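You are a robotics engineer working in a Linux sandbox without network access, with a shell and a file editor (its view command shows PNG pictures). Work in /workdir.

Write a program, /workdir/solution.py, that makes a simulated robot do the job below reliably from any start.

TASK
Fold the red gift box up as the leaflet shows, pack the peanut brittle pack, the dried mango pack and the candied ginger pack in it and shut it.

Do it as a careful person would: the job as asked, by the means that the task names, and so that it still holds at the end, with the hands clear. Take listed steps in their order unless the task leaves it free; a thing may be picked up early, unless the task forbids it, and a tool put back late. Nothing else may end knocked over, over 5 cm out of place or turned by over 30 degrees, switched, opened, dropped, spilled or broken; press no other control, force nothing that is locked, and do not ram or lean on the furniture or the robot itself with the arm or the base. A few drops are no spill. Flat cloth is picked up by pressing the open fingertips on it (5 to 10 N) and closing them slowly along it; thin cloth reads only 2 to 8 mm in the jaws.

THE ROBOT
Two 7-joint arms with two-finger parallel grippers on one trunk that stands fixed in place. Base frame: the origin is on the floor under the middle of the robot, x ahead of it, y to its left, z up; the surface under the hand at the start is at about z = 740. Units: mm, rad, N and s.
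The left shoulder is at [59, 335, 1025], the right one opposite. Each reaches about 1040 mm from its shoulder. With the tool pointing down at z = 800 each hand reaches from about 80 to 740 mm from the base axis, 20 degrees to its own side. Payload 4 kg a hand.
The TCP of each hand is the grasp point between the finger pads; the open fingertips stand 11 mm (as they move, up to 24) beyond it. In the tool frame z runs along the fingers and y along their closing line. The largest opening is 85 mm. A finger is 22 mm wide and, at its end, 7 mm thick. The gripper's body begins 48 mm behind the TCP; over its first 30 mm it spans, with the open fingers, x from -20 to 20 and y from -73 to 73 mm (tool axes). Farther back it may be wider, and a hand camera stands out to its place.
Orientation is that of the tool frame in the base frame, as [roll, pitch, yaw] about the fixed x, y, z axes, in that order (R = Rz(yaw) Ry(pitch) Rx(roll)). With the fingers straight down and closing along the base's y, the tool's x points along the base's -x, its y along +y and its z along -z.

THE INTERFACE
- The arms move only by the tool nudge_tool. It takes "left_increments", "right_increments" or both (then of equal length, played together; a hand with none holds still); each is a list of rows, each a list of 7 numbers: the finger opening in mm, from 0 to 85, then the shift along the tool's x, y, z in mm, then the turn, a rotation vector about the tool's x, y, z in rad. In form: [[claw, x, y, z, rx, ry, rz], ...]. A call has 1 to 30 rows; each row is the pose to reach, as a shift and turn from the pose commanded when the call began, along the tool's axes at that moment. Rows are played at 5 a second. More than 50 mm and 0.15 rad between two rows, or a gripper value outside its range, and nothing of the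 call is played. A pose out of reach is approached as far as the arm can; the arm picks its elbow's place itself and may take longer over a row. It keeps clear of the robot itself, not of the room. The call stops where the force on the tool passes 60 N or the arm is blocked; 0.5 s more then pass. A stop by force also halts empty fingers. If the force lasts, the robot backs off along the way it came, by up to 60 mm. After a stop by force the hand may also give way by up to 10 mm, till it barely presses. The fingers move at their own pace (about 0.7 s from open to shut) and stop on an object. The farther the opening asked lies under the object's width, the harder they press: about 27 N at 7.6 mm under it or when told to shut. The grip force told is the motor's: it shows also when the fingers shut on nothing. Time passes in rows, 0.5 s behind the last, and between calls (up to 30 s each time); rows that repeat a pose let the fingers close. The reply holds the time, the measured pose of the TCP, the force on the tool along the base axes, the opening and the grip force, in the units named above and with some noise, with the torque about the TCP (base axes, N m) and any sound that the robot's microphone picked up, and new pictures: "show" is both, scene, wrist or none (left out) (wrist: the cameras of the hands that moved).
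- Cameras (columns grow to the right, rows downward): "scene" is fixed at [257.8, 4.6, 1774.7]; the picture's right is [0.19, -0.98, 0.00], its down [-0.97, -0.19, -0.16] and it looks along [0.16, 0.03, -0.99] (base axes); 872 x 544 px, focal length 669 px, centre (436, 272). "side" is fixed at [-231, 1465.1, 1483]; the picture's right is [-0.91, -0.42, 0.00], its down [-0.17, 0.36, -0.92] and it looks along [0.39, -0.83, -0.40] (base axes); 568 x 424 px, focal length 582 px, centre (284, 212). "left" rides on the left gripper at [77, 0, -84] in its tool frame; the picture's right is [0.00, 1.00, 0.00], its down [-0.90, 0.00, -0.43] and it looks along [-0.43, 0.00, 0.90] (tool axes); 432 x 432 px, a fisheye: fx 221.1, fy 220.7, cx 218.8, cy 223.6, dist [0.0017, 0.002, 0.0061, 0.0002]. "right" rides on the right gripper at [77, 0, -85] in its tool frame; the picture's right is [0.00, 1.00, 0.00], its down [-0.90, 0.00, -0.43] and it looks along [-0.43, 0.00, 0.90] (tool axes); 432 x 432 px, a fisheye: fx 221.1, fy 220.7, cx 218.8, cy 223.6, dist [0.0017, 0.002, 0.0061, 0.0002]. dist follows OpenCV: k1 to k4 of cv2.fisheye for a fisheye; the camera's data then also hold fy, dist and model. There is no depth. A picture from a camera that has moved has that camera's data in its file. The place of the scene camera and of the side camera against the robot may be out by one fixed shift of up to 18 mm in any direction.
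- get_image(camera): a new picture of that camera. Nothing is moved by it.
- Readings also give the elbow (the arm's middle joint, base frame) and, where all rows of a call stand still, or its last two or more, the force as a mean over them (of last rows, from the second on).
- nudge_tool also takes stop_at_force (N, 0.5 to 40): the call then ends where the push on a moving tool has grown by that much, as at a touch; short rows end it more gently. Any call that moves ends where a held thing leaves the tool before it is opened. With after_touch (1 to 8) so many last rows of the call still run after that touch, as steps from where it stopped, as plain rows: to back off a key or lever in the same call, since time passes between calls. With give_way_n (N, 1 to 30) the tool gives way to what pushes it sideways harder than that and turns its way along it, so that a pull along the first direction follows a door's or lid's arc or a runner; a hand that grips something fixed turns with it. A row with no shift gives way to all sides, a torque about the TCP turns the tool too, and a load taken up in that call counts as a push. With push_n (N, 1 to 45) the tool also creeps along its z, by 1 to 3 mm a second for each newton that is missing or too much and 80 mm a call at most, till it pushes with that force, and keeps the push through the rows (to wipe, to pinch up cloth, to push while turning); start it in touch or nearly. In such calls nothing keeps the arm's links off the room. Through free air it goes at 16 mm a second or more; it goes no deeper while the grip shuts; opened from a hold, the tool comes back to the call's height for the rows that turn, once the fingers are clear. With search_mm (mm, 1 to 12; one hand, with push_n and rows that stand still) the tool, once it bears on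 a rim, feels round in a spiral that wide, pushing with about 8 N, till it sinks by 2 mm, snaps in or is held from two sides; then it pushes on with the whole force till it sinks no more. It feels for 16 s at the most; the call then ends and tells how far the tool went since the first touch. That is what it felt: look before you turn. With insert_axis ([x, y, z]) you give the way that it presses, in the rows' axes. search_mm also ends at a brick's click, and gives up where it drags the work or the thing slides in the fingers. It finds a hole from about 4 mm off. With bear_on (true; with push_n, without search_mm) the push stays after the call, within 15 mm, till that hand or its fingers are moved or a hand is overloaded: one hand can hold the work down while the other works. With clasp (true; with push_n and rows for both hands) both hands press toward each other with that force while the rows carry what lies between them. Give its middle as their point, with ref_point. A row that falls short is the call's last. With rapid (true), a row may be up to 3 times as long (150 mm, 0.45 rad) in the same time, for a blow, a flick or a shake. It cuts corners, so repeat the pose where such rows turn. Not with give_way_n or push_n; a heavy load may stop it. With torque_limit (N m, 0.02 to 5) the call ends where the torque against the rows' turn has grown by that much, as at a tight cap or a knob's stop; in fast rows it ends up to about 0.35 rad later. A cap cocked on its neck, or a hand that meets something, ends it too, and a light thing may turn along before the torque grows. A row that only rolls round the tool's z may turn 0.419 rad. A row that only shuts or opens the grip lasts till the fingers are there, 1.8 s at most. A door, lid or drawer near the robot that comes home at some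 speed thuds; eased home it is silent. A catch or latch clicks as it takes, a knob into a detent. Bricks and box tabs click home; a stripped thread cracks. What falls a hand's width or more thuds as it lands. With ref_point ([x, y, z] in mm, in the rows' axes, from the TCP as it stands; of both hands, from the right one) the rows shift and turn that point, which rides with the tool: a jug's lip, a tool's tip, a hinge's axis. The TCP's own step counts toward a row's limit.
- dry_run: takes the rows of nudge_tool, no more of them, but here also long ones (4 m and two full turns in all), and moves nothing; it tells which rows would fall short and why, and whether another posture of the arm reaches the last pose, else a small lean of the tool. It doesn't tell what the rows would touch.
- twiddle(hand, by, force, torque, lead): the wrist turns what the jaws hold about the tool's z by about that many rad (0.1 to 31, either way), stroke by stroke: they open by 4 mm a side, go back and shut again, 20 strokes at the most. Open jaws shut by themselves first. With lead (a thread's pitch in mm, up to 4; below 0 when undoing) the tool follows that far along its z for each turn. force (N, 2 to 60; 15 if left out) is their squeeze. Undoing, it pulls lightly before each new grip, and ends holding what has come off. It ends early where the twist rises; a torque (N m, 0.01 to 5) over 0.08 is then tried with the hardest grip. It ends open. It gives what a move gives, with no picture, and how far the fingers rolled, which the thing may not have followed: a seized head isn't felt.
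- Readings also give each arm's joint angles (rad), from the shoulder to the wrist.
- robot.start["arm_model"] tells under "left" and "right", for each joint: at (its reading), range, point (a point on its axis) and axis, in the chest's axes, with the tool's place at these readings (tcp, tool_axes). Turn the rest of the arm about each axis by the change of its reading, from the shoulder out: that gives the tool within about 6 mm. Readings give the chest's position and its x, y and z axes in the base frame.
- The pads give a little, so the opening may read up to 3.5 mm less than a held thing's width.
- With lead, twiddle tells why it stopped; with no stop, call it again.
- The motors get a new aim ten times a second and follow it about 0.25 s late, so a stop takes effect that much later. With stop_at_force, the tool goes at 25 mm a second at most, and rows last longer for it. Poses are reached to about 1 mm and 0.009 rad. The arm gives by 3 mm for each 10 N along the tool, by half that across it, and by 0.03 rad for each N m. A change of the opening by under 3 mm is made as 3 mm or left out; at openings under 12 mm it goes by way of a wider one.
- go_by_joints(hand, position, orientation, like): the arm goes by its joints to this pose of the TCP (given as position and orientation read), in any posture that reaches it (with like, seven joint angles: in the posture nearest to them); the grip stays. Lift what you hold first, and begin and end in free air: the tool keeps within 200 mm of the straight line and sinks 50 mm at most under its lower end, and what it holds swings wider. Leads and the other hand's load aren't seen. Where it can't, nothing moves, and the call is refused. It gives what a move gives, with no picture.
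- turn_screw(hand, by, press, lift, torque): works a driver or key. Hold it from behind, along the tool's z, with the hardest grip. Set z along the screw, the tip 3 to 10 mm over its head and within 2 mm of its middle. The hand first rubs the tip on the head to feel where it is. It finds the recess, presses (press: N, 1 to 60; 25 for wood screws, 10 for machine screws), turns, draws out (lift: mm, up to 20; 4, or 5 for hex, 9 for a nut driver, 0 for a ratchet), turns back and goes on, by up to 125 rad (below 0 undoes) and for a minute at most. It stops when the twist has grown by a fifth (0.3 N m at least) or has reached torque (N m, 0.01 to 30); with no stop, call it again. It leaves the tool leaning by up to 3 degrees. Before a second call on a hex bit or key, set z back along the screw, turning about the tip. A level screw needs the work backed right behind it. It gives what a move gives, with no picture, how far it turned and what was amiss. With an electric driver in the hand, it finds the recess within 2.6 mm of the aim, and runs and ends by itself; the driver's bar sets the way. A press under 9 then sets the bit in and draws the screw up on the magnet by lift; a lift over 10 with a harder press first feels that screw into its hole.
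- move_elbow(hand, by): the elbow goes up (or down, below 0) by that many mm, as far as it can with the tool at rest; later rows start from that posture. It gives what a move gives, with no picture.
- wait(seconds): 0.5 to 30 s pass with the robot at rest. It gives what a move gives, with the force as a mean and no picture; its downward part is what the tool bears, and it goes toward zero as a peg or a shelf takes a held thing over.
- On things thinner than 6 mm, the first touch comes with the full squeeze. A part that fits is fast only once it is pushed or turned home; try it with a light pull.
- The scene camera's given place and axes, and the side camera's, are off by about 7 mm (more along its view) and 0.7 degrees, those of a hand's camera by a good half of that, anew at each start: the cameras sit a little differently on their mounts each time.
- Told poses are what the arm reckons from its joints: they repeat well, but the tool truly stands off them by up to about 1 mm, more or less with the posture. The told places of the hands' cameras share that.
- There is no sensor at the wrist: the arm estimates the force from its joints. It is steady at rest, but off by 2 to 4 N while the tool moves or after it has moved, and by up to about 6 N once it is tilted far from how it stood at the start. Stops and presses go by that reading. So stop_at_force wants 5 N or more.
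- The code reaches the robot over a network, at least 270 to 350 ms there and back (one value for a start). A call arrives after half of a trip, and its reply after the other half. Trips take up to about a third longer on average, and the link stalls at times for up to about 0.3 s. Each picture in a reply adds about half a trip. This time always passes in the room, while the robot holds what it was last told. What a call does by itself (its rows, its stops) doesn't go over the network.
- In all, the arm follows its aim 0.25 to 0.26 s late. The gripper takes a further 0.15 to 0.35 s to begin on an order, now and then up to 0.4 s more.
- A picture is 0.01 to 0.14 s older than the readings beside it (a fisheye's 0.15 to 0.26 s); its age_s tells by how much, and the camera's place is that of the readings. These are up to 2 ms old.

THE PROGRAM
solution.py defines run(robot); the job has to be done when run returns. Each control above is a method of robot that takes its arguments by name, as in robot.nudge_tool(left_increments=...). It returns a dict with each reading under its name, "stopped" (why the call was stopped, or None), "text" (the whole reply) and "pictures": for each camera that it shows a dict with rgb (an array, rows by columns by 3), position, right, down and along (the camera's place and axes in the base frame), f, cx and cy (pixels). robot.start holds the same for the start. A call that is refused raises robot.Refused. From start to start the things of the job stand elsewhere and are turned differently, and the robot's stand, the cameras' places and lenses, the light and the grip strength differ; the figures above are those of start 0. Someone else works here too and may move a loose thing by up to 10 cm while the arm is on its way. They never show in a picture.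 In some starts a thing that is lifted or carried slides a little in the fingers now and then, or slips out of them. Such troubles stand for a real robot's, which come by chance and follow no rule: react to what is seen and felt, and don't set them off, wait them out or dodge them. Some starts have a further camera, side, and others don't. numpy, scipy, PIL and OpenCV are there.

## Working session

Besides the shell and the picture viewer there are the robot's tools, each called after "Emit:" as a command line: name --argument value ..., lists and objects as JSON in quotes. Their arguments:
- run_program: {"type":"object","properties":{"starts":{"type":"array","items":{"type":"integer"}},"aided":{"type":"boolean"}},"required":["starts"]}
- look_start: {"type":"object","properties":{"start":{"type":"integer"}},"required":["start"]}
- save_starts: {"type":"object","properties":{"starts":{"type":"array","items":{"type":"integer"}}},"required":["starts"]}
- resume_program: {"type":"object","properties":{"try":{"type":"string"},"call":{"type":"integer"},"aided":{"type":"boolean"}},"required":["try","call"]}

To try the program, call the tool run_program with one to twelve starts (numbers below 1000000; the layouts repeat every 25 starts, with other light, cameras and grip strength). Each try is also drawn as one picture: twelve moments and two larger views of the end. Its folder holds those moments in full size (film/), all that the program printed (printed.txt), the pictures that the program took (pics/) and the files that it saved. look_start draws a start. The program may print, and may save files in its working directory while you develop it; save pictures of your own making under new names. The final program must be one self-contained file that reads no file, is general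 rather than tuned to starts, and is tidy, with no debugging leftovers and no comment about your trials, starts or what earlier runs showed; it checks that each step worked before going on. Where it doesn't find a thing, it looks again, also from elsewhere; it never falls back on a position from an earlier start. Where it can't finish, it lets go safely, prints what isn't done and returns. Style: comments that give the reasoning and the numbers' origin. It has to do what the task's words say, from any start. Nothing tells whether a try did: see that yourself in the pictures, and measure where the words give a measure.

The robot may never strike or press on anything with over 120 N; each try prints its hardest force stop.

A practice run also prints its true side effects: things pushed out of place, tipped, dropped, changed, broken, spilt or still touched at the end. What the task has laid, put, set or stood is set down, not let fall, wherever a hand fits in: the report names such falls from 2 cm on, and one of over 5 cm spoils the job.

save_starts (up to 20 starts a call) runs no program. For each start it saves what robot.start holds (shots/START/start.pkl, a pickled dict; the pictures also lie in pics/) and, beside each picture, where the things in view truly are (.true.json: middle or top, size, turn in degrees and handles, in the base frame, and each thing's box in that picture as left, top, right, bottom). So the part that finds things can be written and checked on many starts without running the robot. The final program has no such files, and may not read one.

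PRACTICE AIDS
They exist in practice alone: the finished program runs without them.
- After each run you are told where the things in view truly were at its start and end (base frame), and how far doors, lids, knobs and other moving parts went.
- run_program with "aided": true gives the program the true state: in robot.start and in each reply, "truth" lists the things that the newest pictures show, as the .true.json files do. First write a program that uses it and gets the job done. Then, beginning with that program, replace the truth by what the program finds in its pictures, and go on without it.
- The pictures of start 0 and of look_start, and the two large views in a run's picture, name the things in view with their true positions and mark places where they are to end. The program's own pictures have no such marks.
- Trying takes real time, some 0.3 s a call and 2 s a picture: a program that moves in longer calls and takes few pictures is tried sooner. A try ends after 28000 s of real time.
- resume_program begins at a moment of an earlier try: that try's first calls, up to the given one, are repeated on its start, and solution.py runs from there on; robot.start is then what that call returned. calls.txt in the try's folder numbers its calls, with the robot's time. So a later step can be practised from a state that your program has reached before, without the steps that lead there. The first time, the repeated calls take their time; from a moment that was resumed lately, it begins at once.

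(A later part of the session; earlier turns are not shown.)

```bash
cd /workdir; cat src/e_arms.py src/f_job.py
```

```text
# ---------------------------------------------------------------------------- moving
# A pose is [x, y, z, heading, lean x, lean y, opening]: the fingers point down with the camera
# toward the heading, then the back of the hand is leant over by the lean.
TIP = 6.5                         # half the thickness of the shut fingers at their ends
STIFFNESS = 1.6                   # N/mm with which the arm holds the fingertips sideways
SHOULDERS = {'left': np.array([59, 335, 1025]), 'right': np.array([59, -335, 1025])}


def attitude(heading, lean):
    c, s = cos(heading), sin(heading)
    return turn([-lean[1], lean[0], 0], 1) @ np.array([[c, s, 0], [s, -c, 0], [0, 0, -1]])


def tip_pose(tip, heading=0, lean=(0, 0), opening=0, aside=0):
    """The pose that has the fingertips' middle, or a point aside of it on the closing line, at tip."""
    beyond = np.interp(opening, [0, 20, 45, 65, 85], [24, 23.5, 21, 17, 11])
    return np.r_[tip - attitude(heading, lean) @ [0, aside, beyond], heading, lean, opening]


def raised(pose, by):
    return pose + [0, 0, by, 0, 0, 0, 0]


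def spare_reach(hand, wrists):
    """How far the wrist's centre is inside the shell, 243 to 730 from the shoulder, that it can reach."""
    distance = np.linalg.norm(wrists - SHOULDERS[hand], axis=-1)
    return np.minimum(distance - 243, 730 - distance)


class Arms:
    """Plays ways of poses on both arms and keeps what the robot last reported."""

    def __init__(self, robot):
        self.robot, self.reply, self.clicks = robot, robot.start, 0
        self.mounts = {hand: np.zeros(6) for hand in HANDS}
        self.aim = {hand: np.zeros(7) for hand in HANDS}
        self.aim = {hand: self.measured(hand) for hand in HANDS}

    def measured(self, hand):
        axes = Rotation.from_euler('xyz', self.reply[hand + '_orientation']).as_matrix()
        back, heading = -axes[:, 2], self.aim[hand][3]
        lean = back[:2] / (np.hypot(*back[:2]) + 1e-9) * np.degrees(np.arccos(min(back[2], 1)))
        camera = turn([-lean[1], lean[0], 0], -1) @ axes[:, 0]
        heading += wrap(np.degrees(np.arctan2(camera[1], camera[0])) - heading)
        return np.r_[self.reply[hand + '_position'], heading, lean, np.clip(self.reply[hand + '_opening'], 0, 85)]

    def force(self, hand):
        return np.array(self.reply[hand + '_contact_force'], float)

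    def view(self, hand):
        return View(self.robot.get_image(camera=hand)['pictures'][hand], self.mounts[hand])

    def wait(self, seconds):
        self.reply = self.robot.wait(seconds=seconds)

    def unwind(self, hand, position):
        """Goes to heading 0 by the joints, elbow up: from there the wrist can roll 140 either way."""
        pose = np.r_[position, 0, 0, 0, self.aim[hand][6]]
        self.reply = self.robot.go_by_joints(
            hand=hand, position=pose[:3].tolist(), like=[0, 0.4, 0, 1.5, 0, 1.3, 0],
            orientation=Rotation.from_matrix(attitude(0, (0, 0))).as_euler('xyz').tolist())
        self.aim[hand] = pose

    def untangle(self, hand, limit):
        """Row by row the elbow wanders off, which shows in joints 3 and 5. If the shoulder or the wrist then
        passes through straight, it flips and a joint runs to its end. Unwinding on the spot cures both."""
        _, shoulder, upper_arm, _, forearm, wrist, _ = self.reply[hand + '_joint angles']
        if max(abs(upper_arm), abs(forearm)) > limit or min(shoulder, wrist) < -0.3:
            with suppress(self.robot.Refused):
                self.unwind(hand, self.aim[hand][:3])
                self.wait(0.5)

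    def raise_elbow(self, hand):
        with suppress(self.robot.Refused):
            self.reply = self.robot.move_elbow(hand=hand, by=200)

    def path(self, hand, way, step):
        """The way cut into rows of at most step mm and 8 degrees."""
        path = [self.aim[hand]]
        for goal in way:
            change = goal - path[-1]
            count = max(np.linalg.norm(change[:3]) / step, (abs(change[3]) + np.hypot(*change[4:6])) / 8, 1)
            path += [np.r_[pose[:6], goal[6]] for pose in np.linspace(path[-1], goal, int(count + 1.999))[1:]]
        return path[1:]

    def rows(self, hand, path):
        aim = self.aim[hand]
        back = attitude(aim[3], aim[4:6]).T
        return [np.r_[pose[6], back @ (pose[:3] - aim[:3]),
                      Rotation.from_matrix(back @ attitude(pose[3], pose[4:6])).as_rotvec()].tolist() for pose in path]

    def go(self, ways, step=45, carrying=False, **options):
        """Moves the hands along their ways together. A stop raises Upset."""
        hitches = 0
        while any(ways.values()):
            paths = {hand: self.path(hand, way, step) for hand, way in ways.items() if way}
            # At 8 degrees a row, 20 rows stay under the half turn that a rotation vector can tell.
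            turning = any(abs(pose[3] - self.aim[hand][3]) > 160 for hand in paths for pose in paths[hand][:30])
            count = min(max(map(len, paths.values())), 20 if turning else 30)
            played = {hand: (path + path[-1:] * count)[:count] for hand, path in paths.items()}
            self.reply = self.robot.nudge_tool(
                **{hand + '_increments': self.rows(hand, path) for hand, path in played.items()}, **options)
            stopped, text = self.reply['stopped'], self.reply['text']
            self.clicks += text.count('click')
            # Card that slides off a pad is reported like a lost load, and a row that falls short ends
            # its call too. In both cases the way goes on from the next row.
            slid = not carrying and re.search(r'row (\d+).*held thing left', stopped or '')
            hitch = slid or re.search(r'out of reach.*?row (\d+)', text)
            count, hitches = (int(hitch.group(1)), hitches + 1) if hitch else (count, hitches)
            ways = {}
            for hand in HANDS:
                path = paths.get(hand, [self.aim[hand]])
                self.aim[hand], ways[hand] = path[:count][-1].copy(), path[count:] or path[-1:] * bool(slid)
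                # A stop makes the measured pose the commanded one, for a hand that stood still too.
                if stopped or hand + ' hand out of reach' in text:
                    self.aim[hand][:6] = self.measured(hand)[:6]
            if stopped and not slid or hitches > 8:
                raise Upset(stopped or 'the way is out of reach')

    def move(self, hand, way, **options):
        self.go({hand: way}, **options)

    def settle(self):
        """In free air a hand must be where it is aimed; if it is not, the aim has been lost track of."""
        for hand in HANDS:
            if np.abs(self.measured(hand) - self.aim[hand])[:6].max() > 2.5:
                self.aim[hand][:6] = self.measured(hand)[:6]

    def lift_off(self, height, hands=HANDS):
        """Takes the load off the hands where they stand, lets go of any card and raises them straight up."""
        ways = {}
        for hand in hands:
            pose = self.measured(hand)
            pinches = pose[6] > self.aim[hand][6] + 1.5
            pose[6] = min(pose[6] + 25, 85) if pinches else self.aim[hand][6]
            rise = max(height - pose[2], 45 * pinches)
            if rise > 0:
                ways[hand] = [pose] * (5 if pinches else 0) + [raised(pose, 6), raised(pose, rise)]
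                if hand == 'left' and pose[5] > 0:    # leant toward the room's wall, it rights itself on the way
                    ways[hand][-1][5] /= 2
        self.go(ways)


# ---------------------------------------------------------------------------- the job
def along(angle):
    return np.array([cos(angle), sin(angle)])


def on_inner_wall(wall, curl, radius, off=0):
    """(y, z) at radius from the inner wall's crease and off its mid-plane, outward.
    wall: the front wall's angle; curl: that of its two top creases together."""
    return ([74.1, SKIN] + 48.1 * along(wall) + 7 * along(wall + curl / 2)
            + radius * along(wall + curl) + off * along(wall + curl - 90))


def on_lid(wall, lid, radius, off=0):
    """(y, z) at radius from the lid's crease and off its mid-plane, outward. wall: the back wall's angle."""
    return [-74.1, SKIN] + (48.1 * along(wall) + radius * along(wall + lid) + off * along(wall + lid - 90)) * [-1, 1]


class Workplace:
    """Knows where the box is, and has the moves that several steps share."""
    # Spots in the box frame that must be free table: on the near side and at both ends a finger
    # slides in under the card's edge, on the far side the knuckles must stay off the leaflet.
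    FREE = np.array([(-162, -25, 0), (-149, -192, 0), (0, 205, 0), (0, 270, 0), (90, 185, 0), (-90, 185, 0), (0, -335, 0),
                     (75, -310, 0), (-75, -310, 0), (190, 25, 0), (174, -192, 0), (172, 85, 0), (172, -85, 0)])
    UNDER = grid(np.arange(-100, 101, 50), np.arange(-290, 171, 46), 0).reshape(-1, 3)
    # The wrists' outermost places in the box frame, of the front hand and of the back hand.
    WRISTS = (np.array([(103, 147, 335), (-103, 147, 335), (35, 438, 260), (50, -34, 300), (-50, -34, 300)]),
              np.array([(-103, -147, 335), (-108, -90, 330), (155, -192, 330), (-155, -192, 330), (0, -335, 330),
                        (0, -150, 520), (0, -460, 290)]))

    def __init__(self, robot):
        self.arms = Arms(robot)
        self.box = self.table = self.board = self.front = self.back = None

    def at(self, tip, heading=0, lean=(0, 0), opening=0, toward=(0, 0), thick=0):
        """A pose from box-frame terms. With toward, it is the pad of the jaw on that side, or the point
        thick behind it, that comes to tip."""
        flat = self.box.axes[:2, :2]
        heading, lean = self.box.pose[2] + self.box.mirror * heading, flat @ lean
        side = np.sign(attitude(heading, lean)[:2, 1] @ flat @ toward)
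        return tip_pose(self.box.to_room(tip), heading, lean, opening, side * (opening / 2 + thick))

    def lag(self, hand):
        """How far the hand is held back from its aim, in the box frame."""
        return (self.arms.measured(hand) - self.arms.aim[hand])[:3] @ self.box.axes

    def survey(self):
        """Finds the blank, the table's free room and the packs, and calibrates the hand cameras on the blank."""
        arms = self.arms
        arms.lift_off(1070)                           # over the leaflet's top
        for hand, y in zip(HANDS, (300, -180)):
            arms.unwind(hand, (440, y, 1060))
        for x, y in ((440, 60), (440, 60), (360, 160), (520, -60)):
            arms.go({hand: [np.array([x, y + dy, 1060, 0, 0, 0, 85.0])] for hand, dy in zip(HANDS, (240, -240))})
            views = [arms.view(hand) for hand in HANDS]
            box = search_box(views, [Box(0, 0, yaw, mirror) for mirror in (1, -1) for yaw in (-60, -20, 20, 60)])
            if box is None or box.cost(views) > 0.45:
                continue
            # Seen from three headings, a camera's own error cannot pass for a shift of the blank.
            middle = box.to_room((0, -60, 0))
            for z, heading in ((930, 90), (860, 0), (900, -90)):
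                arms.go({hand: [np.array([middle[0] - 20, middle[1] + dy, z, heading, 0, 0, 85])]
                         for hand, dy in zip(HANDS, (190, -190))})
                views += [arms.view(hand) for hand in HANDS]
            box = box.fitted(views, mounts=list(arms.mounts.values()))
            if max(box.cost([view]) for view in views) < 0.2:     # else it was moved between the views
                box.pose[2] = wrap(box.pose[2])
                if abs(box.pose[2]) > 90:
                    box = Box(*box.pose[:2], wrap(box.pose[2], 180), -box.mirror)
                self.box, self.table = box, TableMap(views, box)
                self.front, self.back = HANDS[::box.mirror]
                self.board = find_board(views[3], views[1])
                return
            for mount in arms.mounts.values():
                mount[:] = 0
        raise Failed('the flat box was not found')

    def look(self, *outcomes, views=None):
        """Fits the box to new pictures from both hands and returns how far it has moved.
        outcomes: crease angles that the last action may have left, the likeliest first."""
        views = views or [self.arms.view(hand) for hand in HANDS]
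        guesses = [Box(*self.box.pose, self.box.mirror, {**self.box.angles, **outcome}) for outcome in (*outcomes, {})]
        creases = [name for name in CREASES if any(name in outcome for outcome in outcomes)]
        fits = [guess.fitted(views, creases) for guess in guesses]
        if min(fit.cost(views) for fit in fits) > 0.25:
            for guess in guesses:                     # it is not where it was
                turned = [Box(*guess.pose + [0, 0, by], guess.mirror, guess.angles) for by in (0, -30, 30)]
                found = search_box(views, turned)
                fits += [found.fitted(views, creases)] if found else []
        # A fold that is hidden in the outline fits either way; then the likelier outcome stands.
        # Only an ear can bend backward without going through the table.
        costs = [fit.cost(views) + 0.002 * k + 0.1 * any(fit.angles[name] < -20 for name in creases if 'ear' != name[-3:])
                 for k, fit in enumerate(fits)]
        if min(costs) > 0.4:
            raise Upset('the box is not to be made out')
        before, self.box = self.box, fits[np.argmin(costs)]
        return np.abs(self.box.to_room(self.FREE) - before.to_room(self.FREE)).max()

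    def check_unmoved(self):
        """A last look before the hands come down; small shifts are simply followed."""
        if self.look() > 15:
            raise Upset('the box was moved')

    def stand_back(self, height=190, spread=140, lean=0):
        """Both hands go up and to where their cameras see all of the box."""
        self.arms.lift_off(TABLE + height - 40)
        self.arms.go({self.front: [self.at((-60, spread, height), 0, (0, lean))] * 2,
                      self.back: [self.at((-60, -spread - 30, height), 0, (0, -lean))] * 2})
        self.arms.settle()

    def review(self, *outcomes, height=190):
        """Stands back and looks; if the box is not made out, once more from higher up."""
        self.stand_back(height)
        for hand in HANDS:
            self.arms.untangle(hand, 2.2)
        try:
            self.look(*outcomes)
        except Upset:
            self.stand_back(300, 170)
            self.look(*outcomes)

    def slack(self, places, yaw):
        """By how many mm the box, set at each of these places, would have the room that the work needs."""
        axes, middles = Box(0, 0, yaw, self.box.mirror).axes, np.c_[places, [TABLE] * len(places)][:, None]
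        room = [self.table.clearance(middles + np.r_[self.FREE, self.UNDER] @ axes.T),
                spare_reach(self.front, middles + self.WRISTS[0] @ axes.T),
                spare_reach(self.back, middles + self.WRISTS[1] @ axes.T),
                spare_reach('right', middles + [(60, -110, 315)]),          # setting the packs down
                spare_reach('left', middles + axes @ (0, -325, 440)),       # folding the flap again
                # The room's wall begins 10 beyond the table's left end; the wrist is 100 thick, and 16 are to spare.
                self.table.left_end - 56 - (middles + np.concatenate(self.WRISTS) @ axes.T)[..., 1]]
        room += [np.max(self.reach_for_side(sx, middles, axes), axis=0) for sx in ENDS]
        return np.concatenate(room, axis=1).min(1)

    def reach_for_side(self, sx, middles, axes):
        """Either hand can fold a side: the spare reach of the front hand and of the back hand."""
        return [spare_reach(hand, middles + axes @ (sx * 176, y, 330)) for hand, y in ((self.front, 25), (self.back, -25))]

    def make_room(self, tolerance=10):
        """Slides the card to the nearest place where it can be worked on, if it is not in one."""
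        shifts = grid(np.arange(-200, 201, 4), np.arange(-250, 251, 10), 0).reshape(-1, 3)[:, :2]
        for _ in range(3):
            options = []
            for yaw in self.table.yaw + np.arange(-15, 16, 3):
                slack = self.slack(self.box.pose[:2] + shifts, yaw)
                merit = np.minimum(slack, 14) - 0.02 * (np.hypot(*shifts.T) + 4 * abs(yaw - self.box.pose[2]))
                options.append((merit.max(), slack[merit.argmax()], *shifts[merit.argmax()], yaw - self.box.pose[2]))
            _, best, *change = max(options)
            if self.slack(self.box.pose[None, :2], self.box.pose[2])[0] >= min(best, 6) - tolerance:
                return
            self.slide(np.array(change))

    def slide(self, change):
        """Drags the card with two fingers: on the lid, and on the base or, once that may hold packs, on top
        of the front wall. Both have to press alike, about 16 N, or the weaker one slips as the card turns."""
        arms, spots = self.arms, {self.front: (70.6, 51) if self.box.angles['front wall'] > 80 else (20, 3), self.back: (-205, 3)}

        def fingers(*heights):
            return {hand: [self.at((0, y, top + z)) for z in heights] for hand, (y, top) in spots.items()}

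        self.stand_back()
        arms.go(fingers(110, 70))
        self.check_unmoved()
        arms.go(fingers(7, 7))
        free = {hand: arms.force(hand)[2] for hand in HANDS}
        arms.go(fingers(-8, -8))
        depths = {hand: np.clip(8 * 16 / max(arms.force(hand)[2] - free[hand], 1), 6, 16) for hand in HANDS}
        dbg('slide', depths, {hand: arms.force(hand)[2] - free[hand] for hand in HANDS})  # DEV
        # The arms give by some 5 mm, or 3 degrees, before the card follows.
        start, ways = self.box.pose, {hand: [] for hand in HANDS}
        change = change + np.r_[5 * change[:2] / max(np.hypot(*change[:2]), 10), np.clip(change[2] / 2, -3, 3)]
        for part in np.linspace(0, 1, 11):
            self.box.pose = start + change * part
            for hand in HANDS:
                ways[hand] += fingers(-depths[hand])[hand]
        arms.go(ways, step=25)
        self.box.angles.update({'back wall': 0, 'lid': 0})
        self.review()

    def press(self, hand, pose, force, push=(0, 0)):
        """Presses down with about this force. pose(depth) is aimed that far under the surface; with its posture
        the arm is 1 to 4.5 N/mm stiff, so the depth is felt for. From about 30 on, the arm counts as blocked.
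        push: the force that the work will put on the card."""
        arms, depth = self.arms, 8
        arms.move(hand, [pose(-7)])
        free = arms.force(hand)
        for _ in range(3):
            arms.move(hand, [pose(depth)] * 2, step=10)
            felt = arms.force(hand) - free
            if felt[2] > force - 4 or depth >= 28:
                break
            depth = min(depth + (force - felt[2]) / max(felt[2] / max(self.lag(hand)[2], 1), 1.2), 28)
        dbg('press depth %.0f' % depth, felt, self.lag(hand))  # DEV
        # Pressing down bends the arm sideways too. Take that force off and lean against half the push.
        shift = (felt[:2] - self.box.axes[:2, :2] @ push / 2) / STIFFNESS
        try:
            arms.move(hand, [arms.aim[hand] + np.r_[shift, 0, 0, 0, 0, 0]] * 2)
        except Upset:                                 # at full stretch it is blocked sooner
            arms.move(hand, [pose(depth * 0.75)] * 2, step=10)

    def hold(self, hand, spot, other_way, push=(0, 0), height=3, force=35):
        """Pins the card down at spot while the other hand goes its way to the work."""
        other, side = HANDS[hand == 'left'], 1 if hand == self.front else -1

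        def above(z, back=0):                         # leant by 28 degrees, out of the other hand's way
            return self.at((spot[0], spot[1] + side * back, z + 3), 0, (0, side * 28))

        self.arms.go({hand: [above(120, 20), above(height + 70)], other: other_way})
        self.check_unmoved()
        self.press(hand, lambda depth: above(height - depth, max(depth / 4, 0)), force, push)
        if spot[1] < PANELS['lid'][1][1]:             # under the finger the lid lies flat
            self.box.angles.update({'back wall': 0, 'lid': 0})
        self.look()

    def step(self, name, act, done, *outcomes, height=190):
        """Acts and looks until done holds, five times at most. Both are told the number of attempts so far."""
        for attempt in range(6):
            try:
                if attempt:
                    self.review(*outcomes, height=height)
                if done(attempt):
                    return
                if attempt < 5:
                    act(attempt)
            except Upset as upset:
                print(f'{name}: {upset}')
                if 'left forearm leant' in self.arms.reply['text']:
                    self.table.left_end -= 30         # the wall is nearer than was thought
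        raise Failed(name)
```

```bash
cd /workdir; cat src/g_fold.py
```

```text
class Folding(Workplace):
    """The folds. A crease keeps about 0.6 of the angle that it was bent to beyond 12 degrees, and
    0.66 if it is held there for some seconds, so every fold is bent well past its angle."""

    def lift_edge(self, hand, pad, length, attempt, to=55):
        """Breaks a crease. The card lies too flat to get under, so a pad is pressed against its cut edge
        and takes it up by friction. pad(u, z): the pose that has the pad u out from the crease."""
        arms, out = self.arms, (pad(1, 0) - pad(0, 0))[:3] @ self.box.axes
        arms.move(hand, [pad(length + 8, 6), *[pad(length + 8, -0.5)] * 2, pad(length + 5, -1.5)], step=12)
        free, u = arms.force(hand), length - 10
        for _ in range(3):
            arms.move(hand, [pad(u, -2)] * 2, step=12)
            # The force that is read and the one that the arm's give tells are each some 3 N off.
            push = ((arms.force(hand) - free) @ self.box.axes + STIFFNESS * self.lag(hand)) @ out / 2
            dbg('lift', hand, 'u %.0f F %.0f lag %.1f' % (length - u, (arms.force(hand) - free) @ self.box.axes @ out, self.lag(hand) @ out))  # DEV
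            missing = 13 + 1.5 * attempt - push
            if missing < 1:
                break
            u -= min(missing / STIFFNESS + 0.5, 5)
        radius = length - self.lag(hand) @ out
        crease = u - radius                           # where the crease is by feel
        arms.move(hand, [pad(crease + radius * cos(a), radius * sin(a) - 2) for a in np.linspace(0, to, 12)[1:]])
        lifted = self.lag(hand) @ (out * cos(to) + UP * sin(to)) > 2.5      # the edge still bears on the pad
        arms.move(hand, [pad(crease + (length + 4) * cos(to * 0.7), length * sin(to * 0.75)),
                         pad(crease + length + 8, length * sin(to * 0.5)), pad(crease + length + 8, 4)], step=14)
        if not lifted:
            raise Upset('the edge slid off the pad')

    def pad(self, hinge, out, heading):
        """Poses for lift_edge. The hand leans outward so that its other jaw stays off the card."""
        return lambda u, z: self.at((*(hinge + out * u), z + 1), heading, out * 8, 36, out)

    def fold_panel(self, name, hand, hinge, heading, spot, length, top, attempt, dwell=5, lean=0):
        """Bends a flat panel up and over to the angle top while the other hand holds the card at spot."""
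        arms, hinge, out = self.arms, np.array(hinge, float), np.array(PANELS[name][2], float)
        pad = self.pad(hinge, out, heading)
        self.hold(HANDS[hand == 'left'], spot, [pad(length + 8, 130), pad(length + 8, 105)], -9 * out)
        arms.move(hand, [pad(length + 8, 15)])
        if self.box.angles[name] < 15:
            self.lift_edge(hand, pad, length, attempt)

        def finger(u, z):                             # the back of the shut fingers, facing the crease
            return self.at((*(hinge + out * u), z), heading, out * lean, 0, -out, TIP)

        def face(angle):
            return finger(*(along(angle) * (length - 9) + SKIN * along(angle - 90) + [0, SKIN]))

        def edge(angle, down=0):
            return finger(*(along(angle) * length + SKIN * along(angle - 90) + [down / 5 - 5, SKIN - down]))

        if name.endswith('side'):
            # From 127 degrees on, the ears meet the flat walls and have to be bent back: that takes
            # 15 N, for which the fingertips move out to the edge.
            over = [face(100), face(110), face(120), (face(130) + edge(130)) / 2, edge(138), edge(149)]
            last = [edge(top), edge(top, 8), edge(top, 8)]
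        else:
            over = [face(angle) for angle in np.linspace(100, top, 7)]
            last = over[-1:]
        low = 3 + 13 * sin(lean)
        under = [finger(length + 10, 32)] * 4 + [finger(length + 8, low), finger(length - 2, low)]
        up = [finger(*(along(a) * (length - 9 + max(3.5 - a / 10, 0)))) for a in (15, 25, 35, 45, 55, 65, 77, 90)]
        arms.move(hand, under + up + over + last, step=14)
        if 'wing' in name: self.peek('bent', hand)  # DEV
        arms.wait(dwell)
        # A crease has a band of friction. If it snaps back it sticks at the band's low end, so it is pushed
        # over a little once more, and let go slowly till it is 12 under where it will rest.
        back = [face(angle) for angle in (90, 104, 118, *np.linspace(108, 0.6 * (top - 12) - 12, 12))]
        if 'wing' in name: arms.move(hand, over[::-1], step=14); self.peek('at 100', hand); over = []  # DEV
        arms.move(hand, over[::-1] + back + [back[-1] + np.r_[self.box.axes @ (*out * 5, 45), 0, 0, 0, 0]], step=14)
        if 'wing' in name: self.peek('let go', hand)  # DEV

    def fold_sides(self):
        for sx, end in ENDS.items():
            name = end + ' side'

            def act(attempt):
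                self.make_room(4 if sx == 1 else 10)
                front, back = self.reach_for_side(sx, self.box.to_room((0, 0, 0)), self.box.axes)
                hand, sy = (self.front, 1) if front > back else (self.back, -1)
                self.fold_panel(name, hand, (sx * 91.5, sy * 25), sy * 90, (-sx * 20, -sy * 30), 48.2, 160, attempt)

            # Bending the side so far leaves its ears splayed outward.
            ears = {f'{end} {wall} ear': -40 for wall in ('front', 'back')}
            self.step('folding the ' + name, act, lambda _: self.box.angles[name] > 72,
                      {name: 83, **ears}, {name: 30})

    def fold_ears(self):
        """A finger sweeps each ear round its upright crease, to 150 degrees and slowly back."""
        for sy, wall, hand, holder, spot in ((-1, 'back', self.back, self.front, (20, 30)),
                                             (1, 'front', self.front, self.back, (0, -48))):
            names = {sx: f'{ENDS[sx]} {wall} ear' for sx in (sy, -sy)}

            def finger(sx, angle, z=12):
                # 44 out from the crease, and off the card by what the 22 x 18 fingertips measure that way
                off = SKIN + 9 * abs(cos(angle)) + 11 * abs(sin(angle))
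                x, y = [92.5, 70.8] + 44 * along(angle + 90) + off * along(angle)
                return self.at((sx * x, sy * y, z), 90 * sy, (-6 * sx, 12 * sy))

            def act(_):
                self.make_room()
                todo = [sx for sx in names if self.box.angles[names[sx]] < 50]
                self.hold(holder, spot, [finger(todo[0], -62, 120), finger(todo[0], -62, 90)], (0, -4 * sy))
                for sx in todo:
                    self.arms.move(hand, [finger(sx, -62, 90), finger(sx, -62)])
                    self.arms.move(hand, [finger(sx, a) for a in (*np.linspace(-62, 150, 16), 150)], step=25)
                    self.arms.wait(1)
                    self.arms.move(hand, [finger(sx, a) for a in np.linspace(150, 35, 8)] + [finger(sx, 35, 87)], step=30)

            self.step(f'folding the {wall} ears in', act, lambda _: all(self.box.angles[n] >= 50 for n in names.values()),
                      {**dict.fromkeys(names.values(), 82), 'far side': 88, 'near side': 88},
                      *[{name: 82} for name in names.values()])

    def raise_front_wall(self, attempt):
        """Pushed, the strip would only bend at its weakest crease. So its edge is lifted, pinched and pulled
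        up taut, which breaks the front wall's crease and leaves the strip standing at about 40 degrees."""
        arms, hand, pad = self.arms, self.front, self.pad(np.array([0, 125.5]), np.array([0, 1]), 0)
        self.make_room()
        self.hold(self.back, (0, -48), [pad(58, 120), pad(58, 90)], (0, -8))
        if self.box.angles['wall top'] + self.box.angles['inner wall'] < 13:
            arms.move(hand, [pad(58, 20)])
            self.lift_edge(hand, pad, 50, attempt, to=65)

        def jaws(wall, curl, opening=0, radius=28, back=(0, 0)):
            return self.at((0, *(on_inner_wall(wall, curl, radius) + back)), 0, (0, 90 - wall - curl), opening)

        arms.move(hand, [jaws(0, 40, 36, back=(30, 35))])
        arms.move(hand, [jaws(0, 40, 36, back=(28, 0)), jaws(0, 40, 36), *[jaws(0, 40)] * 5], step=12)
        self.peek('pinched', hand)  # DEV
        if arms.reply[hand + '_opening'] < 1.5:
            raise Upset('the inner wall is not in the fingers')
        arms.move(hand, [jaws(wall, 40 - wall / 4, radius=30) for wall in np.linspace(0, 80, 14)])
        self.peek('pulled', hand)  # DEV
        arms.wait(3)
        arms.move(hand, [jaws(wall, 20) for wall in np.linspace(76, 40, 7)]
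                  + [jaws(40, 20, opening) for opening in (10, 10, 30, 30)] + [jaws(40, 20, 30, 75)], step=20)

    def roll_inner_wall(self):
        """Brings the front wall upright and the inner wall down, till both stand between the jaws."""
        angles = self.box.angles

        def inner_jaw(wall, curl):
            lean, point = np.clip(180 - wall - curl, 0, 55), on_inner_wall(wall, curl, 38, SKIN)
            if wall + curl < 125:                     # still pushing with the jaw's back
                point += 7 * along(-lean)
            return self.at((35, *point), 0, (0, lean), 50 if wall + curl <= 180 else 77 - point[0], (0, -1))

        def outer_jaw(y, z, lean, opening):
            return self.at((35, y, z), 0, (0, lean), opening, (0, 1))

        if angles['wall top'] + angles['inner wall'] < 70:
            # The inner jaw pushes the strip up, then draws the inner wall over and down.
            way = [inner_jaw(40, 22) + np.r_[self.box.axes @ back, 0, 0, 0, 0] for back in ((0, 16, 25), (0, 12, -5))]
            way += [inner_jaw(45 + 10 * k, 25 + 3 * k) for k in range(5)]
            way += [inner_jaw(89, curl) for curl in (44, 52, 60, 70, 80, 90, 100, 110, 120, 120, 128, 128, 136, 136, 144, 144)]
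        elif angles['front wall'] < 80:
            # It has been down and has sprung open: the outer jaw pushes the wall up, the inner one swings down.
            way = [outer_jaw(*pose) for pose in ((135, 70, 50, 55), (122, 22, 50, 55), (77, 27, 50, 55), (77, 27, 30, 52),
                                                 (77, 26, 21, 48), (77, 25, 12, 44), (77, 24, 6, 38), (77, 23, 0, 33))]
        else:
            way = [outer_jaw(80, 80, 0, 40), outer_jaw(80, 23, 0, 40)]
        self.arms.move(self.front, way[:1])
        self.arms.move(self.front, way[1:] + [outer_jaw(76.5, 20, 0, opening) for opening in (27, 22, 17, 13) for _ in range(3)],
                       step=14)

    def click_tabs(self):
        """Pinched shut, the inner wall stands over its slots but too high. The other hand presses on the
        wall top with some 35 N, and as the pinch eases the wall slips down and its two tabs click home."""
        arms = self.arms

        def pinch(*openings, z=20):
            arms.move(self.front, [self.at((35, 70.6, z), opening=opening) for opening in openings for _ in range(4)])

        def presser(y, z):
            return self.at((-62, y, z), -90, (-8, -30))

        pinch(0)
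        self.peek('tight %.1f' % arms.reply[self.front + '_opening'], self.front)  # DEV
        arms.lift_off(TABLE + 80, [self.back])
        arms.move(self.back, [presser(-10, 100), presser(71, 80)])
        for attempt in range(3):
            if arms.clicks >= 2:
                break
            if attempt:                               # the tabs may stand on the base: draw them up, then in
                arms.move(self.back, [presser(71, 64)], step=10)
                pinch(0)
                pinch(0, z=23)
                pinch(0)
            self.press(self.back, lambda depth: presser(71, 57 - depth), 40)
            pinch(0, 0, z=14)                         # going down, the pinch's friction helps instead of holding back
            self.peek('pressed %.1f' % arms.reply[self.front + '_opening'], self.back)  # DEV
            pinch(12, 12, 15, z=14)
            self.peek('eased %.1f' % arms.reply[self.front + '_opening'], self.back)  # DEV
        arms.move(self.back, [presser(71, 64), presser(66, 85), presser(-30, 120)])
        # Wide open, or a wall that is not locked would wedge itself between the jaws and be carried along.
        arms.move(self.front, [self.at((35, y, z), 0, (0, 0), opening, (0, 1)) for y, z, opening in
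                               ((80, 20, 24), (84, 20, 40), (90, 22, 65), (100, 24, 85), (104, 50, 85), (108, 90, 85))], step=8)

    def fold_front_wall(self):
        self.arms.raise_elbow('left')                 # leaning the hand will swing it out toward the room's wall
        self.step('raising the front wall', self.raise_front_wall, lambda _: self.box.angles['front wall'] > 25,
                  {'front wall': 40, 'wall top': 8, 'inner wall': 15}, {'front wall': 1, 'wall top': 5, 'inner wall': 18})
        self.arms.clicks = 0

        def act(_):
            self.make_room()
            self.hold(self.back, (0, -48), [self.at((35, 180, 140), 0, (0, 30), 50)], (0, -8))
            self.roll_inner_wall()
            self.click_tabs()

        def locked(attempts):
            """It stands by itself and has clicked; a wall that stands without a sound is pressed home a second time."""
            angles = self.box.angles
            stands = angles['front wall'] > 80 and angles['wall top'] + angles['inner wall'] > 140
            return stands and (self.arms.clicks >= 2 or attempts >= 2)

        square = {'front wall': 90, 'wall top': 83, 'inner wall': 97,
                  **{f'{end} {part}': 90 for end in ENDS.values() for part in ('side', 'front ear')}}
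        self.step('locking the front wall', act, locked, square, {'front wall': 50, 'wall top': 50, 'inner wall': 55})
        self.box.angles.update(square)

    def fold_on_lid(self, name, hinge, heading, spot, length, top, dwell, lean, least):
        def act(attempt):
            self.make_room()
            again = attempt > 0 and self.box.angles[name] > least - 15
            self.fold_panel(name, self.back, hinge, heading, spot, length, top + 5 * again, attempt, dwell + 3 * again, lean)

        # After three attempts a springy crease will take no more; 8 short of the mark still does.
        self.step('folding the ' + name, act, lambda attempts: self.box.angles[name] > least - 8 * (attempts > 2),
                  {name: least + 7}, {name: 35})

    def fold_flap(self):
        """The flap is left at about 70, short of square: its spring against the inner wall keeps the lid shut."""
        self.fold_on_lid('flap', (0, -260.1), 0, (0, -148), 39, 133, 5, 15, 60)

    def fold_wings(self):
        """The wings are left just past square, to pass inside the sides."""
        for sx, end in ENDS.items():
            self.fold_on_lid(end + ' wing', (sx * 87, -192), -90, (-sx * 50, -190), 40, 170, 2, 0, 89)
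```

```bash
cd /workdir; cat src/h_pack.py src/i_lid.py; cat scratch/evin.py
```

```text
class Packing(Folding):
    """Sets the packs side by side into the open box, with the right hand."""
    CARRY = 61                    # a carried pack's underside: just over the walls, so that it cannot fall far
    ROW = -7                      # the packs' y: 10 from the back ears and 11 from where the flap swings in
    DEPTH = 14                    # how far down a pack's sides the fingertips go
    SQUEEZE = 3                   # so much under its width holds a pack well and does not crush it
    load = None                   # the pack that the right hand has closed on

    def hover(self, hand, spot, side=55):
        """The camera goes over spot and a little aside. That can be close to the shoulder, so the elbow is kept up."""
        self.arms.move(hand, [np.array([spot[0] - 77, spot[1] + side, 930, 0, 0, 0, 60])] * 2)
        self.arms.untangle(hand, 0.7)

    def views_over(self, hand, spot):
        """Two views from 110 mm apart, which tell how high a pack lies."""
        views = []
        for side in (55, -55):
            self.hover(hand, spot, side)
            views.append(self.arms.view(hand))
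        return views

    def left_away(self):
        away = np.array([self.box.pose[0] - 20, self.box.pose[1] + 290, 930, 0, 0, 0, 60])
        if np.abs(self.arms.aim['left'] - away).max() > 5:
            self.arms.move('left', [away])

    def lies_well(self, pack):
        """Whether a pack lies flat and square in the box, clear of where the flap comes down."""
        x, y, z = self.box.from_room(pack.top)
        return z < pack.HEIGHT + 12 and abs(wrap(pack.yaw - self.box.pose[2] - 90, 180)) < 10 and abs(x) < 70 and y < self.ROW + 12

    def in_box(self, points):
        return np.abs(self.box.from_room(points)[..., :2]).max(-1) < 115

    def take_stock(self):
        """Returns the x of the packs that are in place, and the others with the views that show them."""
        arms, middle = self.arms, self.box.to_room((0, 0, 0))
        board = middle + [0, -470, 0] if self.board is None else self.board
        arms.lift_off(TABLE + 105)
        self.hover('right', board)
        views = self.views_over('left', middle)
        self.look(views=views)
        inside = [pack for pack in find_packs(views) if self.in_box(pack.top)]
        inside += find_tumbled(views, self.in_box, inside)[:3 - len(inside)]
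        placed = sorted(self.box.from_room(pack.top)[0] for pack in inside if self.lies_well(pack))
        loose, searched = [(pack, views) for pack in inside if not self.lies_well(pack)], []
        if loose:                                     # it takes up room that another pack would need
            return placed, loose
        # A pack that has slipped lies somewhere between the board and the box.
        for spot in (board, (board + middle) / 2, board + [-60, -110, 0], board + [50, 0, 0]):
            if len(placed + loose) >= 3:
                break
            self.left_away()
            searched.append(self.views_over('right', spot))
            loose += [(pack, searched[-1]) for pack in find_packs(searched[-1])
                      if (np.linalg.norm(pack.top - board) < 200 or self.table.clearance(pack.top) > 0)
                      and all(np.linalg.norm(pack.top - other.top) > 17 for other in inside + [p for p, _ in loose])]
        if not loose:                                 # then the missing one shows no label
            loose = [(pack, views) for views in searched for pack in
                     find_tumbled(views, lambda points: (self.table.clearance(points) > 0) & ~self.in_box(points), [])]
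            return placed, sorted(loose, key=lambda found: -found[0].score)[:1]
        return placed, sorted(loose, key=lambda found: -found[0].score)[:3 - len(placed)]

    def make_place(self, placed, pack):
        """The x for the next pack. The wings come down at 80 to 88 from the middle, so the packs should lie
        within 55 of it. The jaws need 18 beside a pack as they open; so the box is filled from one side,
        and the gap that the jaws have left is closed by a push."""
        if len(placed) == 2 and placed[1] - placed[0] > 106:
            return np.mean(placed)
        side = 1 if sum(placed) >= 0 else -1
        if placed:
            last, wanted = min(side * x for x in placed), (46, 9)[len(placed) - 1]
            if last < wanted - 5:
                def finger(x, z):                     # at the height of a pack's top its back is 14 from its middle
                    return self.at((side * (x - 14), self.ROW, z), 90 * self.box.mirror, (side * 6, 0))

                behind = max(last - Pack.WIDTH / 2 - 6, -60)
                self.arms.move('left', [finger(behind, 110), finger(behind, 34), finger(behind, 34)])
                self.arms.move('left', [finger(behind, 10)], stop_at_force=10)
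                end = finger(wanted - Pack.WIDTH / 2, 10)
                self.arms.move('left', [end, end, finger(wanted - 30, 12), finger(wanted - 30, 110)], step=12)
        # A pack on its edge stays near the others, so that it would still clear the wing if it fell over.
        return side * (46, -14, -30 if isinstance(pack, OnEdge) else -53)[len(placed)]

    def grip_pose(self, top, heading, lean, opening, roll=0):
        """The pose that holds a pack by its long sides. The hand leans along the pack; roll tips the pack
        itself about its length, toward the box frame's x."""
        axes = turn(self.box.axes[:, 0] @ [[0, 1, 0], [-1, 0, 0], [0, 0, 0]], roll)
        return tip_pose(top - axes @ [0, 0, self.DEPTH], heading, along(heading) * lean + self.box.axes[:2, 0] * roll, opening)

    def choose_grip(self, pack, x):
        """Headings at the pack and in the box, and the lean, with which the arm reaches both."""
        def merit(grip):
            start, end, lean = grip
            wrists = [top + 320 * np.r_[along(heading) * sin(lean), cos(lean)] + [0, 0, rise]
                      for top, heading in ((pack.top, start), (self.box.to_room((x, 0, 23)), end)) for rise in (0, 60)]
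            return min(spare_reach('right', np.array(wrists)).min(), 35) - abs(lean) / 3 - abs(end - start) / 90

        def headings(yaw):                            # the right wrist rolls from -140 to 210
            return [h for h in wrap(yaw, 180) + np.array([-180, 0, 180]) if -125 < h < 150]

        return max(((start, end, lean) for start in headings(pack.yaw) for end in headings(self.box.pose[2] + 90)
                    for lean in (0, 12, -12, 22, -22)), key=merit)

    def holds_pack(self):
        return abs(self.arms.reply['right_opening'] - self.load.WIDTH) < self.SQUEEZE - 0.5

    def pick(self, pack, views, heading, lean):
        """Takes a last look from right above, then grips the pack. Returns it as it was seen then."""
        arms, wide = self.arms, pack.WIDTH + 14
        above = self.grip_pose(pack.top + [0, 0, 70], heading, lean, wide)
        arms.move('right', [raised(above, 60), above, above])
        seen = pack.refitted([*views, arms.view('right')])
        if seen.score < 0.6 or np.linalg.norm(seen.top - pack.top) > 14:
            raise Upset('the pack is not where it was seen')
        heading += wrap(seen.yaw - heading, 180)
        arms.move('right', [self.grip_pose(seen.top + [0, 0, 25], heading, lean, wide)] * 2, step=25)
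        arms.move('right', [self.grip_pose(seen.top, heading, lean, wide)], stop_at_force=10)
        self.load = seen
        arms.move('right', [self.grip_pose(seen.top, heading, lean, pack.WIDTH - self.SQUEEZE)] * 5)
        if not self.holds_pack():
            raise Upset('the pack is not in the fingers')
        return seen, heading

    def carry(self, pack, start, x, end, lean):
        """Straight to the box, over the flap and the wings, which are lower than the walls, and down into it."""
        arms, height, yaw, grip = self.arms, self.CARRY + pack.HEIGHT, self.box.pose[2], pack.WIDTH - self.SQUEEZE
        # Next to a side the hand leans inward, or its knuckle would meet the wall.
        roll = -np.sign(x) * np.clip(abs(x) - 41, 0, 12)
        first = np.r_[pack.top[:2], max(TABLE + height, pack.top[2] + 25)]
        last = self.box.to_room((x, self.ROW, height + abs(roll) / 3))
        way = [self.grip_pose(first + (last - first) * part, start + (end - start) * part, lean, grip, roll * part ** 2)
               for part in np.linspace(0, 1, 9)]
        arms.move('right', way[:1], step=15, carrying=True)
        arms.move('right', way[1:] + way[-1:], step=40, carrying=True)
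        if not self.holds_pack():
            raise Upset('the pack has slipped out')
        # The pack may have slid in the fingers on the way, and the box may have been moved.
        views = [arms.view(hand) for hand in HANDS]
        seen = type(pack)(last, end, [roll * np.sign(self.box.axes[:2, 0] @ along(end - 90)), 0]).fitted(views[1:])
        slid = np.clip((seen.top - last)[:2] @ along(end), -25, 25) * (seen.score > 0.55)
        dbg('slid %.2f' % seen.score, seen.top - last, seen.tilt)  # DEV
        self.look(views=views)
        end += self.box.pose[2] - yaw

        def over(z):
            return self.grip_pose(self.box.to_room((x, self.ROW, z)) - np.r_[slid * along(end), 0], end, lean, grip, roll)

        arms.move('right', [over(last[2] - TABLE)], carrying=True)
        try:
            arms.move('right', [over(2 * SKIN + pack.HEIGHT + 21 * sin(abs(roll)) + 1)], carrying=True, stop_at_force=8)
        except Upset as upset:                        # it has touched down early, or slipped
            print(f'setting a pack down: {upset}')
        pose = arms.aim['right']
        let_go, self.load = np.r_[pose[:6], pack.WIDTH + 5], None
        out = let_go - np.r_[attitude(pose[3], pose[4:6])[:, 2] * 65, 0, 0, 0, 0]
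        arms.move('right', [let_go] * 5 + [out], step=15)

    def pack(self):
        for _ in range(10):
            try:
                self.make_room(25)
                placed, loose = self.take_stock()
                dbg('placed', np.array(placed), [(self.box.from_room(p.top).round(), round(p.score, 2)) for p, _ in loose])  # DEV
                if len(placed) >= 3:
                    print('placed', np.array(placed))  # DEV
                    return
                if not loose:
                    raise Upset('no pack was found')
                # A pack that lies on top of another goes first. Else they are taken as the task names them:
                # the peanut brittle lies farthest from the ginger, which has the palest wrapper.
                palest = max((pack for pack, _ in loose), key=lambda pack: pack.paleness)
                pack, views = max(loose, key=lambda found: (found[0].top[2] > TABLE + 38,
                                                            np.linalg.norm(found[0].top - palest.top)))
                x = self.make_place(placed, pack)
                self.left_away()
                start, end, lean = self.choose_grip(pack, x)
                pack, start = self.pick(pack, views, start, lean)
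                self.carry(pack, start, x, end, lean)
            except Upset as upset:
                print(f'packing: {upset}')
                self.put_down()
        raise Failed('packing')

    def put_down(self):
        """After an upset: whatever the right hand holds is lowered till it touches, and let go."""
        if self.load:
            arms = self.arms
            pose = np.r_[arms.measured('right')[:6], arms.aim['right'][6]]
            if self.holds_pack():
                with suppress(Upset):                 # the touch ends the move
                    arms.move('right', [raised(pose, TABLE + self.load.HEIGHT + 6 - pose[2])], carrying=True, stop_at_force=8)
            wide, self.load = self.load.WIDTH + 10, None
            arms.move('right', [np.r_[arms.aim['right'][:6], wide]] * 4)


class Job(Packing):
    """The lid, and the whole job."""

    def lid_rise(self):
        """The angle at which the lid's end stands, as seen from the back wall's crease."""
        return self.box.angles['back wall'] + 0.74 * self.box.angles['lid']

    def on_flap(self, rise, lean, opening=0, up=14, pull=0):
        """The pose for holding the flap, with the fingertips up from its crease."""
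        return self.at((0, *(on_lid(rise, 0, 137.9 + pull) + up * along(90 - lean))), 0, (0, lean), opening)

    def way_to_flap(self, *heights):
        """The flap leans outward by 20 to 30; the open jaws leave room for what the hand leans less."""
        return [self.on_flap(self.lid_rise(), -10, 50, up) for up in heights]

    def pinch_flap(self, hand):
        self.arms.move(hand, self.way_to_flap(14) + [self.on_flap(self.lid_rise(), -10)] * 6, step=25)
        if self.arms.reply[hand + '_opening'] < 1.5:
            raise Upset('the flap is not in the fingers')

    def let_go_flap(self, hand, lean):
        self.arms.move(hand, [self.on_flap(16, lean, opening) for opening in (0, 8, 8, 15, 15, 30, 30, 60, 60)]
                       + [self.on_flap(16, lean, 60, 80)], step=25)

    def raise_back_wall(self, _):
        """Pushed from behind, the lid would bend at its own crease first and its wings would meet the
        ears. So the back wall's crease is broken beforehand, by pulling the lid up taut by its flap."""
        arms, hand = self.arms, self.back
        self.make_room(20)
        arms.go({self.front: [self.at((0, 60, 170), 0, (0, 28))], hand: self.way_to_flap(120)})
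        arms.raise_elbow(self.front)                  # clear of both the other wrist and the room's wall
        self.hold(self.front, (0, -15), self.way_to_flap(120, 70), height=23, force=12)
        self.pinch_flap(hand)
        arms.move(hand, [self.on_flap(rise, -5, pull=3) for rise in np.linspace(self.lid_rise(), 88, 15)], step=25)
        self.peek('lifted', hand)  # DEV
        arms.wait(5)
        arms.move(hand, [self.on_flap(rise, np.interp(rise, [20, 84], [-15, -5])) for rise in np.linspace(84, 20, 11)], step=25)
        self.let_go_flap(hand, -15)

    def refold_flap(self, _):
        """The pull has bent the flap straight. Pinning the lid down would undo the back wall's fold, so the flap
        is gripped and tipped over to 130. The hand has to lean far for that, which only the left one can."""
        arms, ends = self.arms, self.box.to_room([(0, 0, 0), (0, -255, 0)])
        arms.go({'left': self.way_to_flap(120, 70), 'right': [np.array([400, ends[:, 1].min() - 380, 980, 0, 0, 0, 0])]})
        self.check_unmoved()
        self.pinch_flap('left')
        arms.move('left', [self.on_flap(*pose) for pose in np.linspace((self.lid_rise(), -10), (14, 54), 12)])
        self.peek('refolded', 'left')  # DEV
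        arms.wait(4)
        arms.move('left', [self.on_flap(15, lean) for lean in np.linspace(46, 2, 7)])
        self.let_go_flap('left', 0)

    def shut_lid(self):
        """The back finger pushes the lid over. The front finger first keeps the box from sliding, then guides
        the flap in behind the inner wall."""
        arms = self.arms

        def pusher(y, z, lean=45):                    # side on, so that its knuckles stay off the table
            return self.at((0, y, z), 90, (0, -lean))

        def lift(wall):                               # the fingers' side, 12 above their tips, under the lid's end
            return pusher(*(on_lid(wall, 0, 138, SKIN) + 12 * along(-55) - 11 * along(35)), 35)

        def push(wall, lid, radius, lean=45):         # the fingers are 22 wide, and the arm gives by about 5
            return pusher(*on_lid(wall, lid, radius, SKIN + 11 * abs(sin(wall + lid + lean)) - 5 * (lid > 20)), lean)

        def tucker(y, z):                             # (y, z) of the fingertip's corner
            return self.at((0, y - 2.5, z), 0, (0, 45), 0, (0, -1), TIP)

        sprung = self.box.angles['lid'] >= 30
        arms.go({self.back: [pusher(-270, 190, 10), pusher(-200 if sprung else -292, 100, 22)],
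                 self.front: [self.at((0, 120, 170), 0, (0, 30)), tucker(105, 80)]})
        self.check_unmoved()
        arms.move(self.front, [tucker(88, 42), tucker(76.5, 42)], step=20)
        if sprung:
            # It has been shut and has sprung open. The lid's crease is soft now, so the back wall itself is pushed.
            way = [pusher(-180, 30), pusher(-140, 16, 50)]
            way += [pusher(*on_lid(wall, 0, -12, SKIN + 11 * abs(sin(wall + 50)) - 3), 50) for wall in (40, 55, 70, 80, 90)]
            way += [pusher(-81, 50), push(90, 45, 8), push(90, 55, 20), push(90, 60, 40)]
        else:
            way = [pusher(-290, 12, 28)] + [lift(wall) for wall in (8, 16, 24, 32, 40, 48)]
            way += [push(54, 8, 118, 40), push(62, 12, 100), push(76, 16, 80), push(87, 22, 65), push(89, 35, 58), push(89, 48, 55)]
        if not sprung: arms.move(self.back, way[:7], step=18); self.peek('bw 48'); arms.move(self.back, way[7:10], step=18); self.peek('bw 76'); way = way[10:]  # DEV
        arms.move(self.back, way + [push(90, 58, 55), push(90, 64, 55, 40)], step=18)
        self.box.angles.update({f'{end} back ear': 88 for end in ENDS.values()})
        self.peek('lid 66')  # DEV
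        # Sliding up the flap as it pushes, the finger's friction holds the lid up while the flap bends.
        arms.move(self.front, [tucker(100, 46), tucker(100, 84), tucker(70, 83), tucker(58, 85)], step=10)
        self.peek('tucked')  # DEV
        # The fingertip then stays just over the wall top and overhangs it, and the flap slides down past it.
        arms.go({self.back: [push(90, lid, 55, 40) for lid in (66, 68, 70, 72, 75, 78, 80, 82, 82)],
                 self.front: [tucker(*spot) for spot in ((58, 81), (58, 76), (58, 71), (58.5, 66), (59, 62), (60, 62),
                                                         (61, 62), (62, 62), (62, 62))]})
        self.peek('lowered')  # DEV
        arms.move(self.front, [tucker(72, 63), tucker(92, 63), tucker(92, 42), tucker(76.5, 42)], step=10)
        self.peek('entered')  # DEV
        arms.move(self.back, [push(90, lid, radius, 35) for lid, radius in
                              ((86, 55), (88, 55), (87, 70), (87, 95), (90, 95), (93, 95), (95, 95), (95, 95))], step=10)
        self.peek('home')  # DEV
        arms.wait(5)
        arms.go({self.back: [push(90, lid, 95, 35) for lid in (92, 90, 88, 85, 82, 78, 72, 60)],
                 self.front: [tucker(76.5, 42)] * 5 + [tucker(85, 42), tucker(100, 50)]})

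    def close_box(self):
        def act(_):
            if self.box.angles['lid'] < 30:
                self.step('raising the back wall', self.raise_back_wall, lambda _: self.lid_rise() > 9,
                          {'back wall': 22, 'lid': 0, 'flap': 38}, {'back wall': 0, 'lid': 0, 'flap': 65})
                self.step('folding the flap again', self.refold_flap, lambda _: self.box.angles['flap'] > 57,
                          {'back wall': 18, 'lid': 2, 'flap': 68}, {'back wall': 20, 'lid': 0, 'flap': 38})
            self.shut_lid()

        def shut(_):
            if self.box.angles['back wall'] + self.box.angles['lid'] < 160:
                return False
            self.stand_back(60, 170, 25)              # only from low down does a gap show over the walls
            self.look({'back wall': 89, 'lid': 91}, {'back wall': 87, 'lid': 82})
            return self.box.angles['back wall'] + self.box.angles['lid'] > 175

        self.step('shutting the lid', act, shut, {'back wall': 88, 'lid': 90, 'flap': 90},
                  {'back wall': 84, 'lid': 72, 'flap': 90}, {'back wall': 78, 'lid': 55, 'flap': 65},
                  {'back wall': 52, 'lid': 50, 'flap': 60}, {'back wall': 18, 'lid': 5, 'flap': 65}, height=280)

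    def steps(self):
        return (self.survey, self.fold_sides, self.fold_ears, self.fold_front_wall, self.fold_wings, self.fold_flap,
                self.pack, self.close_box)


def run(robot):
    job = Job(robot)
    todo = list(job.steps())
    try:
        while todo:
            todo[0]()
            todo.pop(0)
    except (Failed, Upset, robot.Refused) as reason:
        print(f'Stopped at {reason}. Not done:', ', '.join(step.__name__.replace('_', ' ') for step in todo))
    for clear_hands in (job.put_down, lambda: job.arms.lift_off(TABLE + 200)):
        with suppress(Upset, robot.Refused):
            clear_hands()
"""in-box recognition on the saved left-hand view pairs: evin.py run-glob"""
import sys,glob,pickle,numpy as np,cv2
np.set_printoptions(precision=0,suppress=True)
G={}; exec(''.join(l for f in sorted(glob.glob('/workdir/src/*.py')) for l in open(f) if not l.rstrip().endswith('# DEV')),G)
for d in sorted(glob.glob('/workdir/runs/'+sys.argv[1])):
    D=pickle.load(open(d+'/data.pkl','rb')); P=D['pics']
    for a,b in zip(P,P[1:]):
        if a['cam']==b['cam']=='left' and 1<b['n']-a['n']<5:
            L=[l for l in D['looks'] if l['n']==b['n']]
            if not L: continue
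            j=G['Job'].__new__(G['Job']); j.box=G['Box'](*L[0]['pose'],L[0]['mirror'],L[0]['angles'])
            V=[G['View']({**p['pic'],'rgb':cv2.imdecode(p['pic']['rgb'],1)},D['mounts']['left']) for p in (a,b)]
            lab=[p for p in G['find_packs'](V) if j.in_box(p.top)]; good=[p for p in lab if j.lies_well(p)]
            odd=G['find_tumbled'](V,j.in_box,good); f=lambda ps:[(type(p).__name__[:3],j.box.from_room(p.top),round(float(p.score),2)) for p in ps]
            T=[j.box.from_room(t['centre']) for t in b['truth'] if t['name'].endswith(' pack') and j.in_box(np.array(t['centre']))]
            print(d[-11:],b['n'],str((f(lab),'odd',f(odd),'true',T)).replace('array','').replace('  ',' '),flush=True)
```

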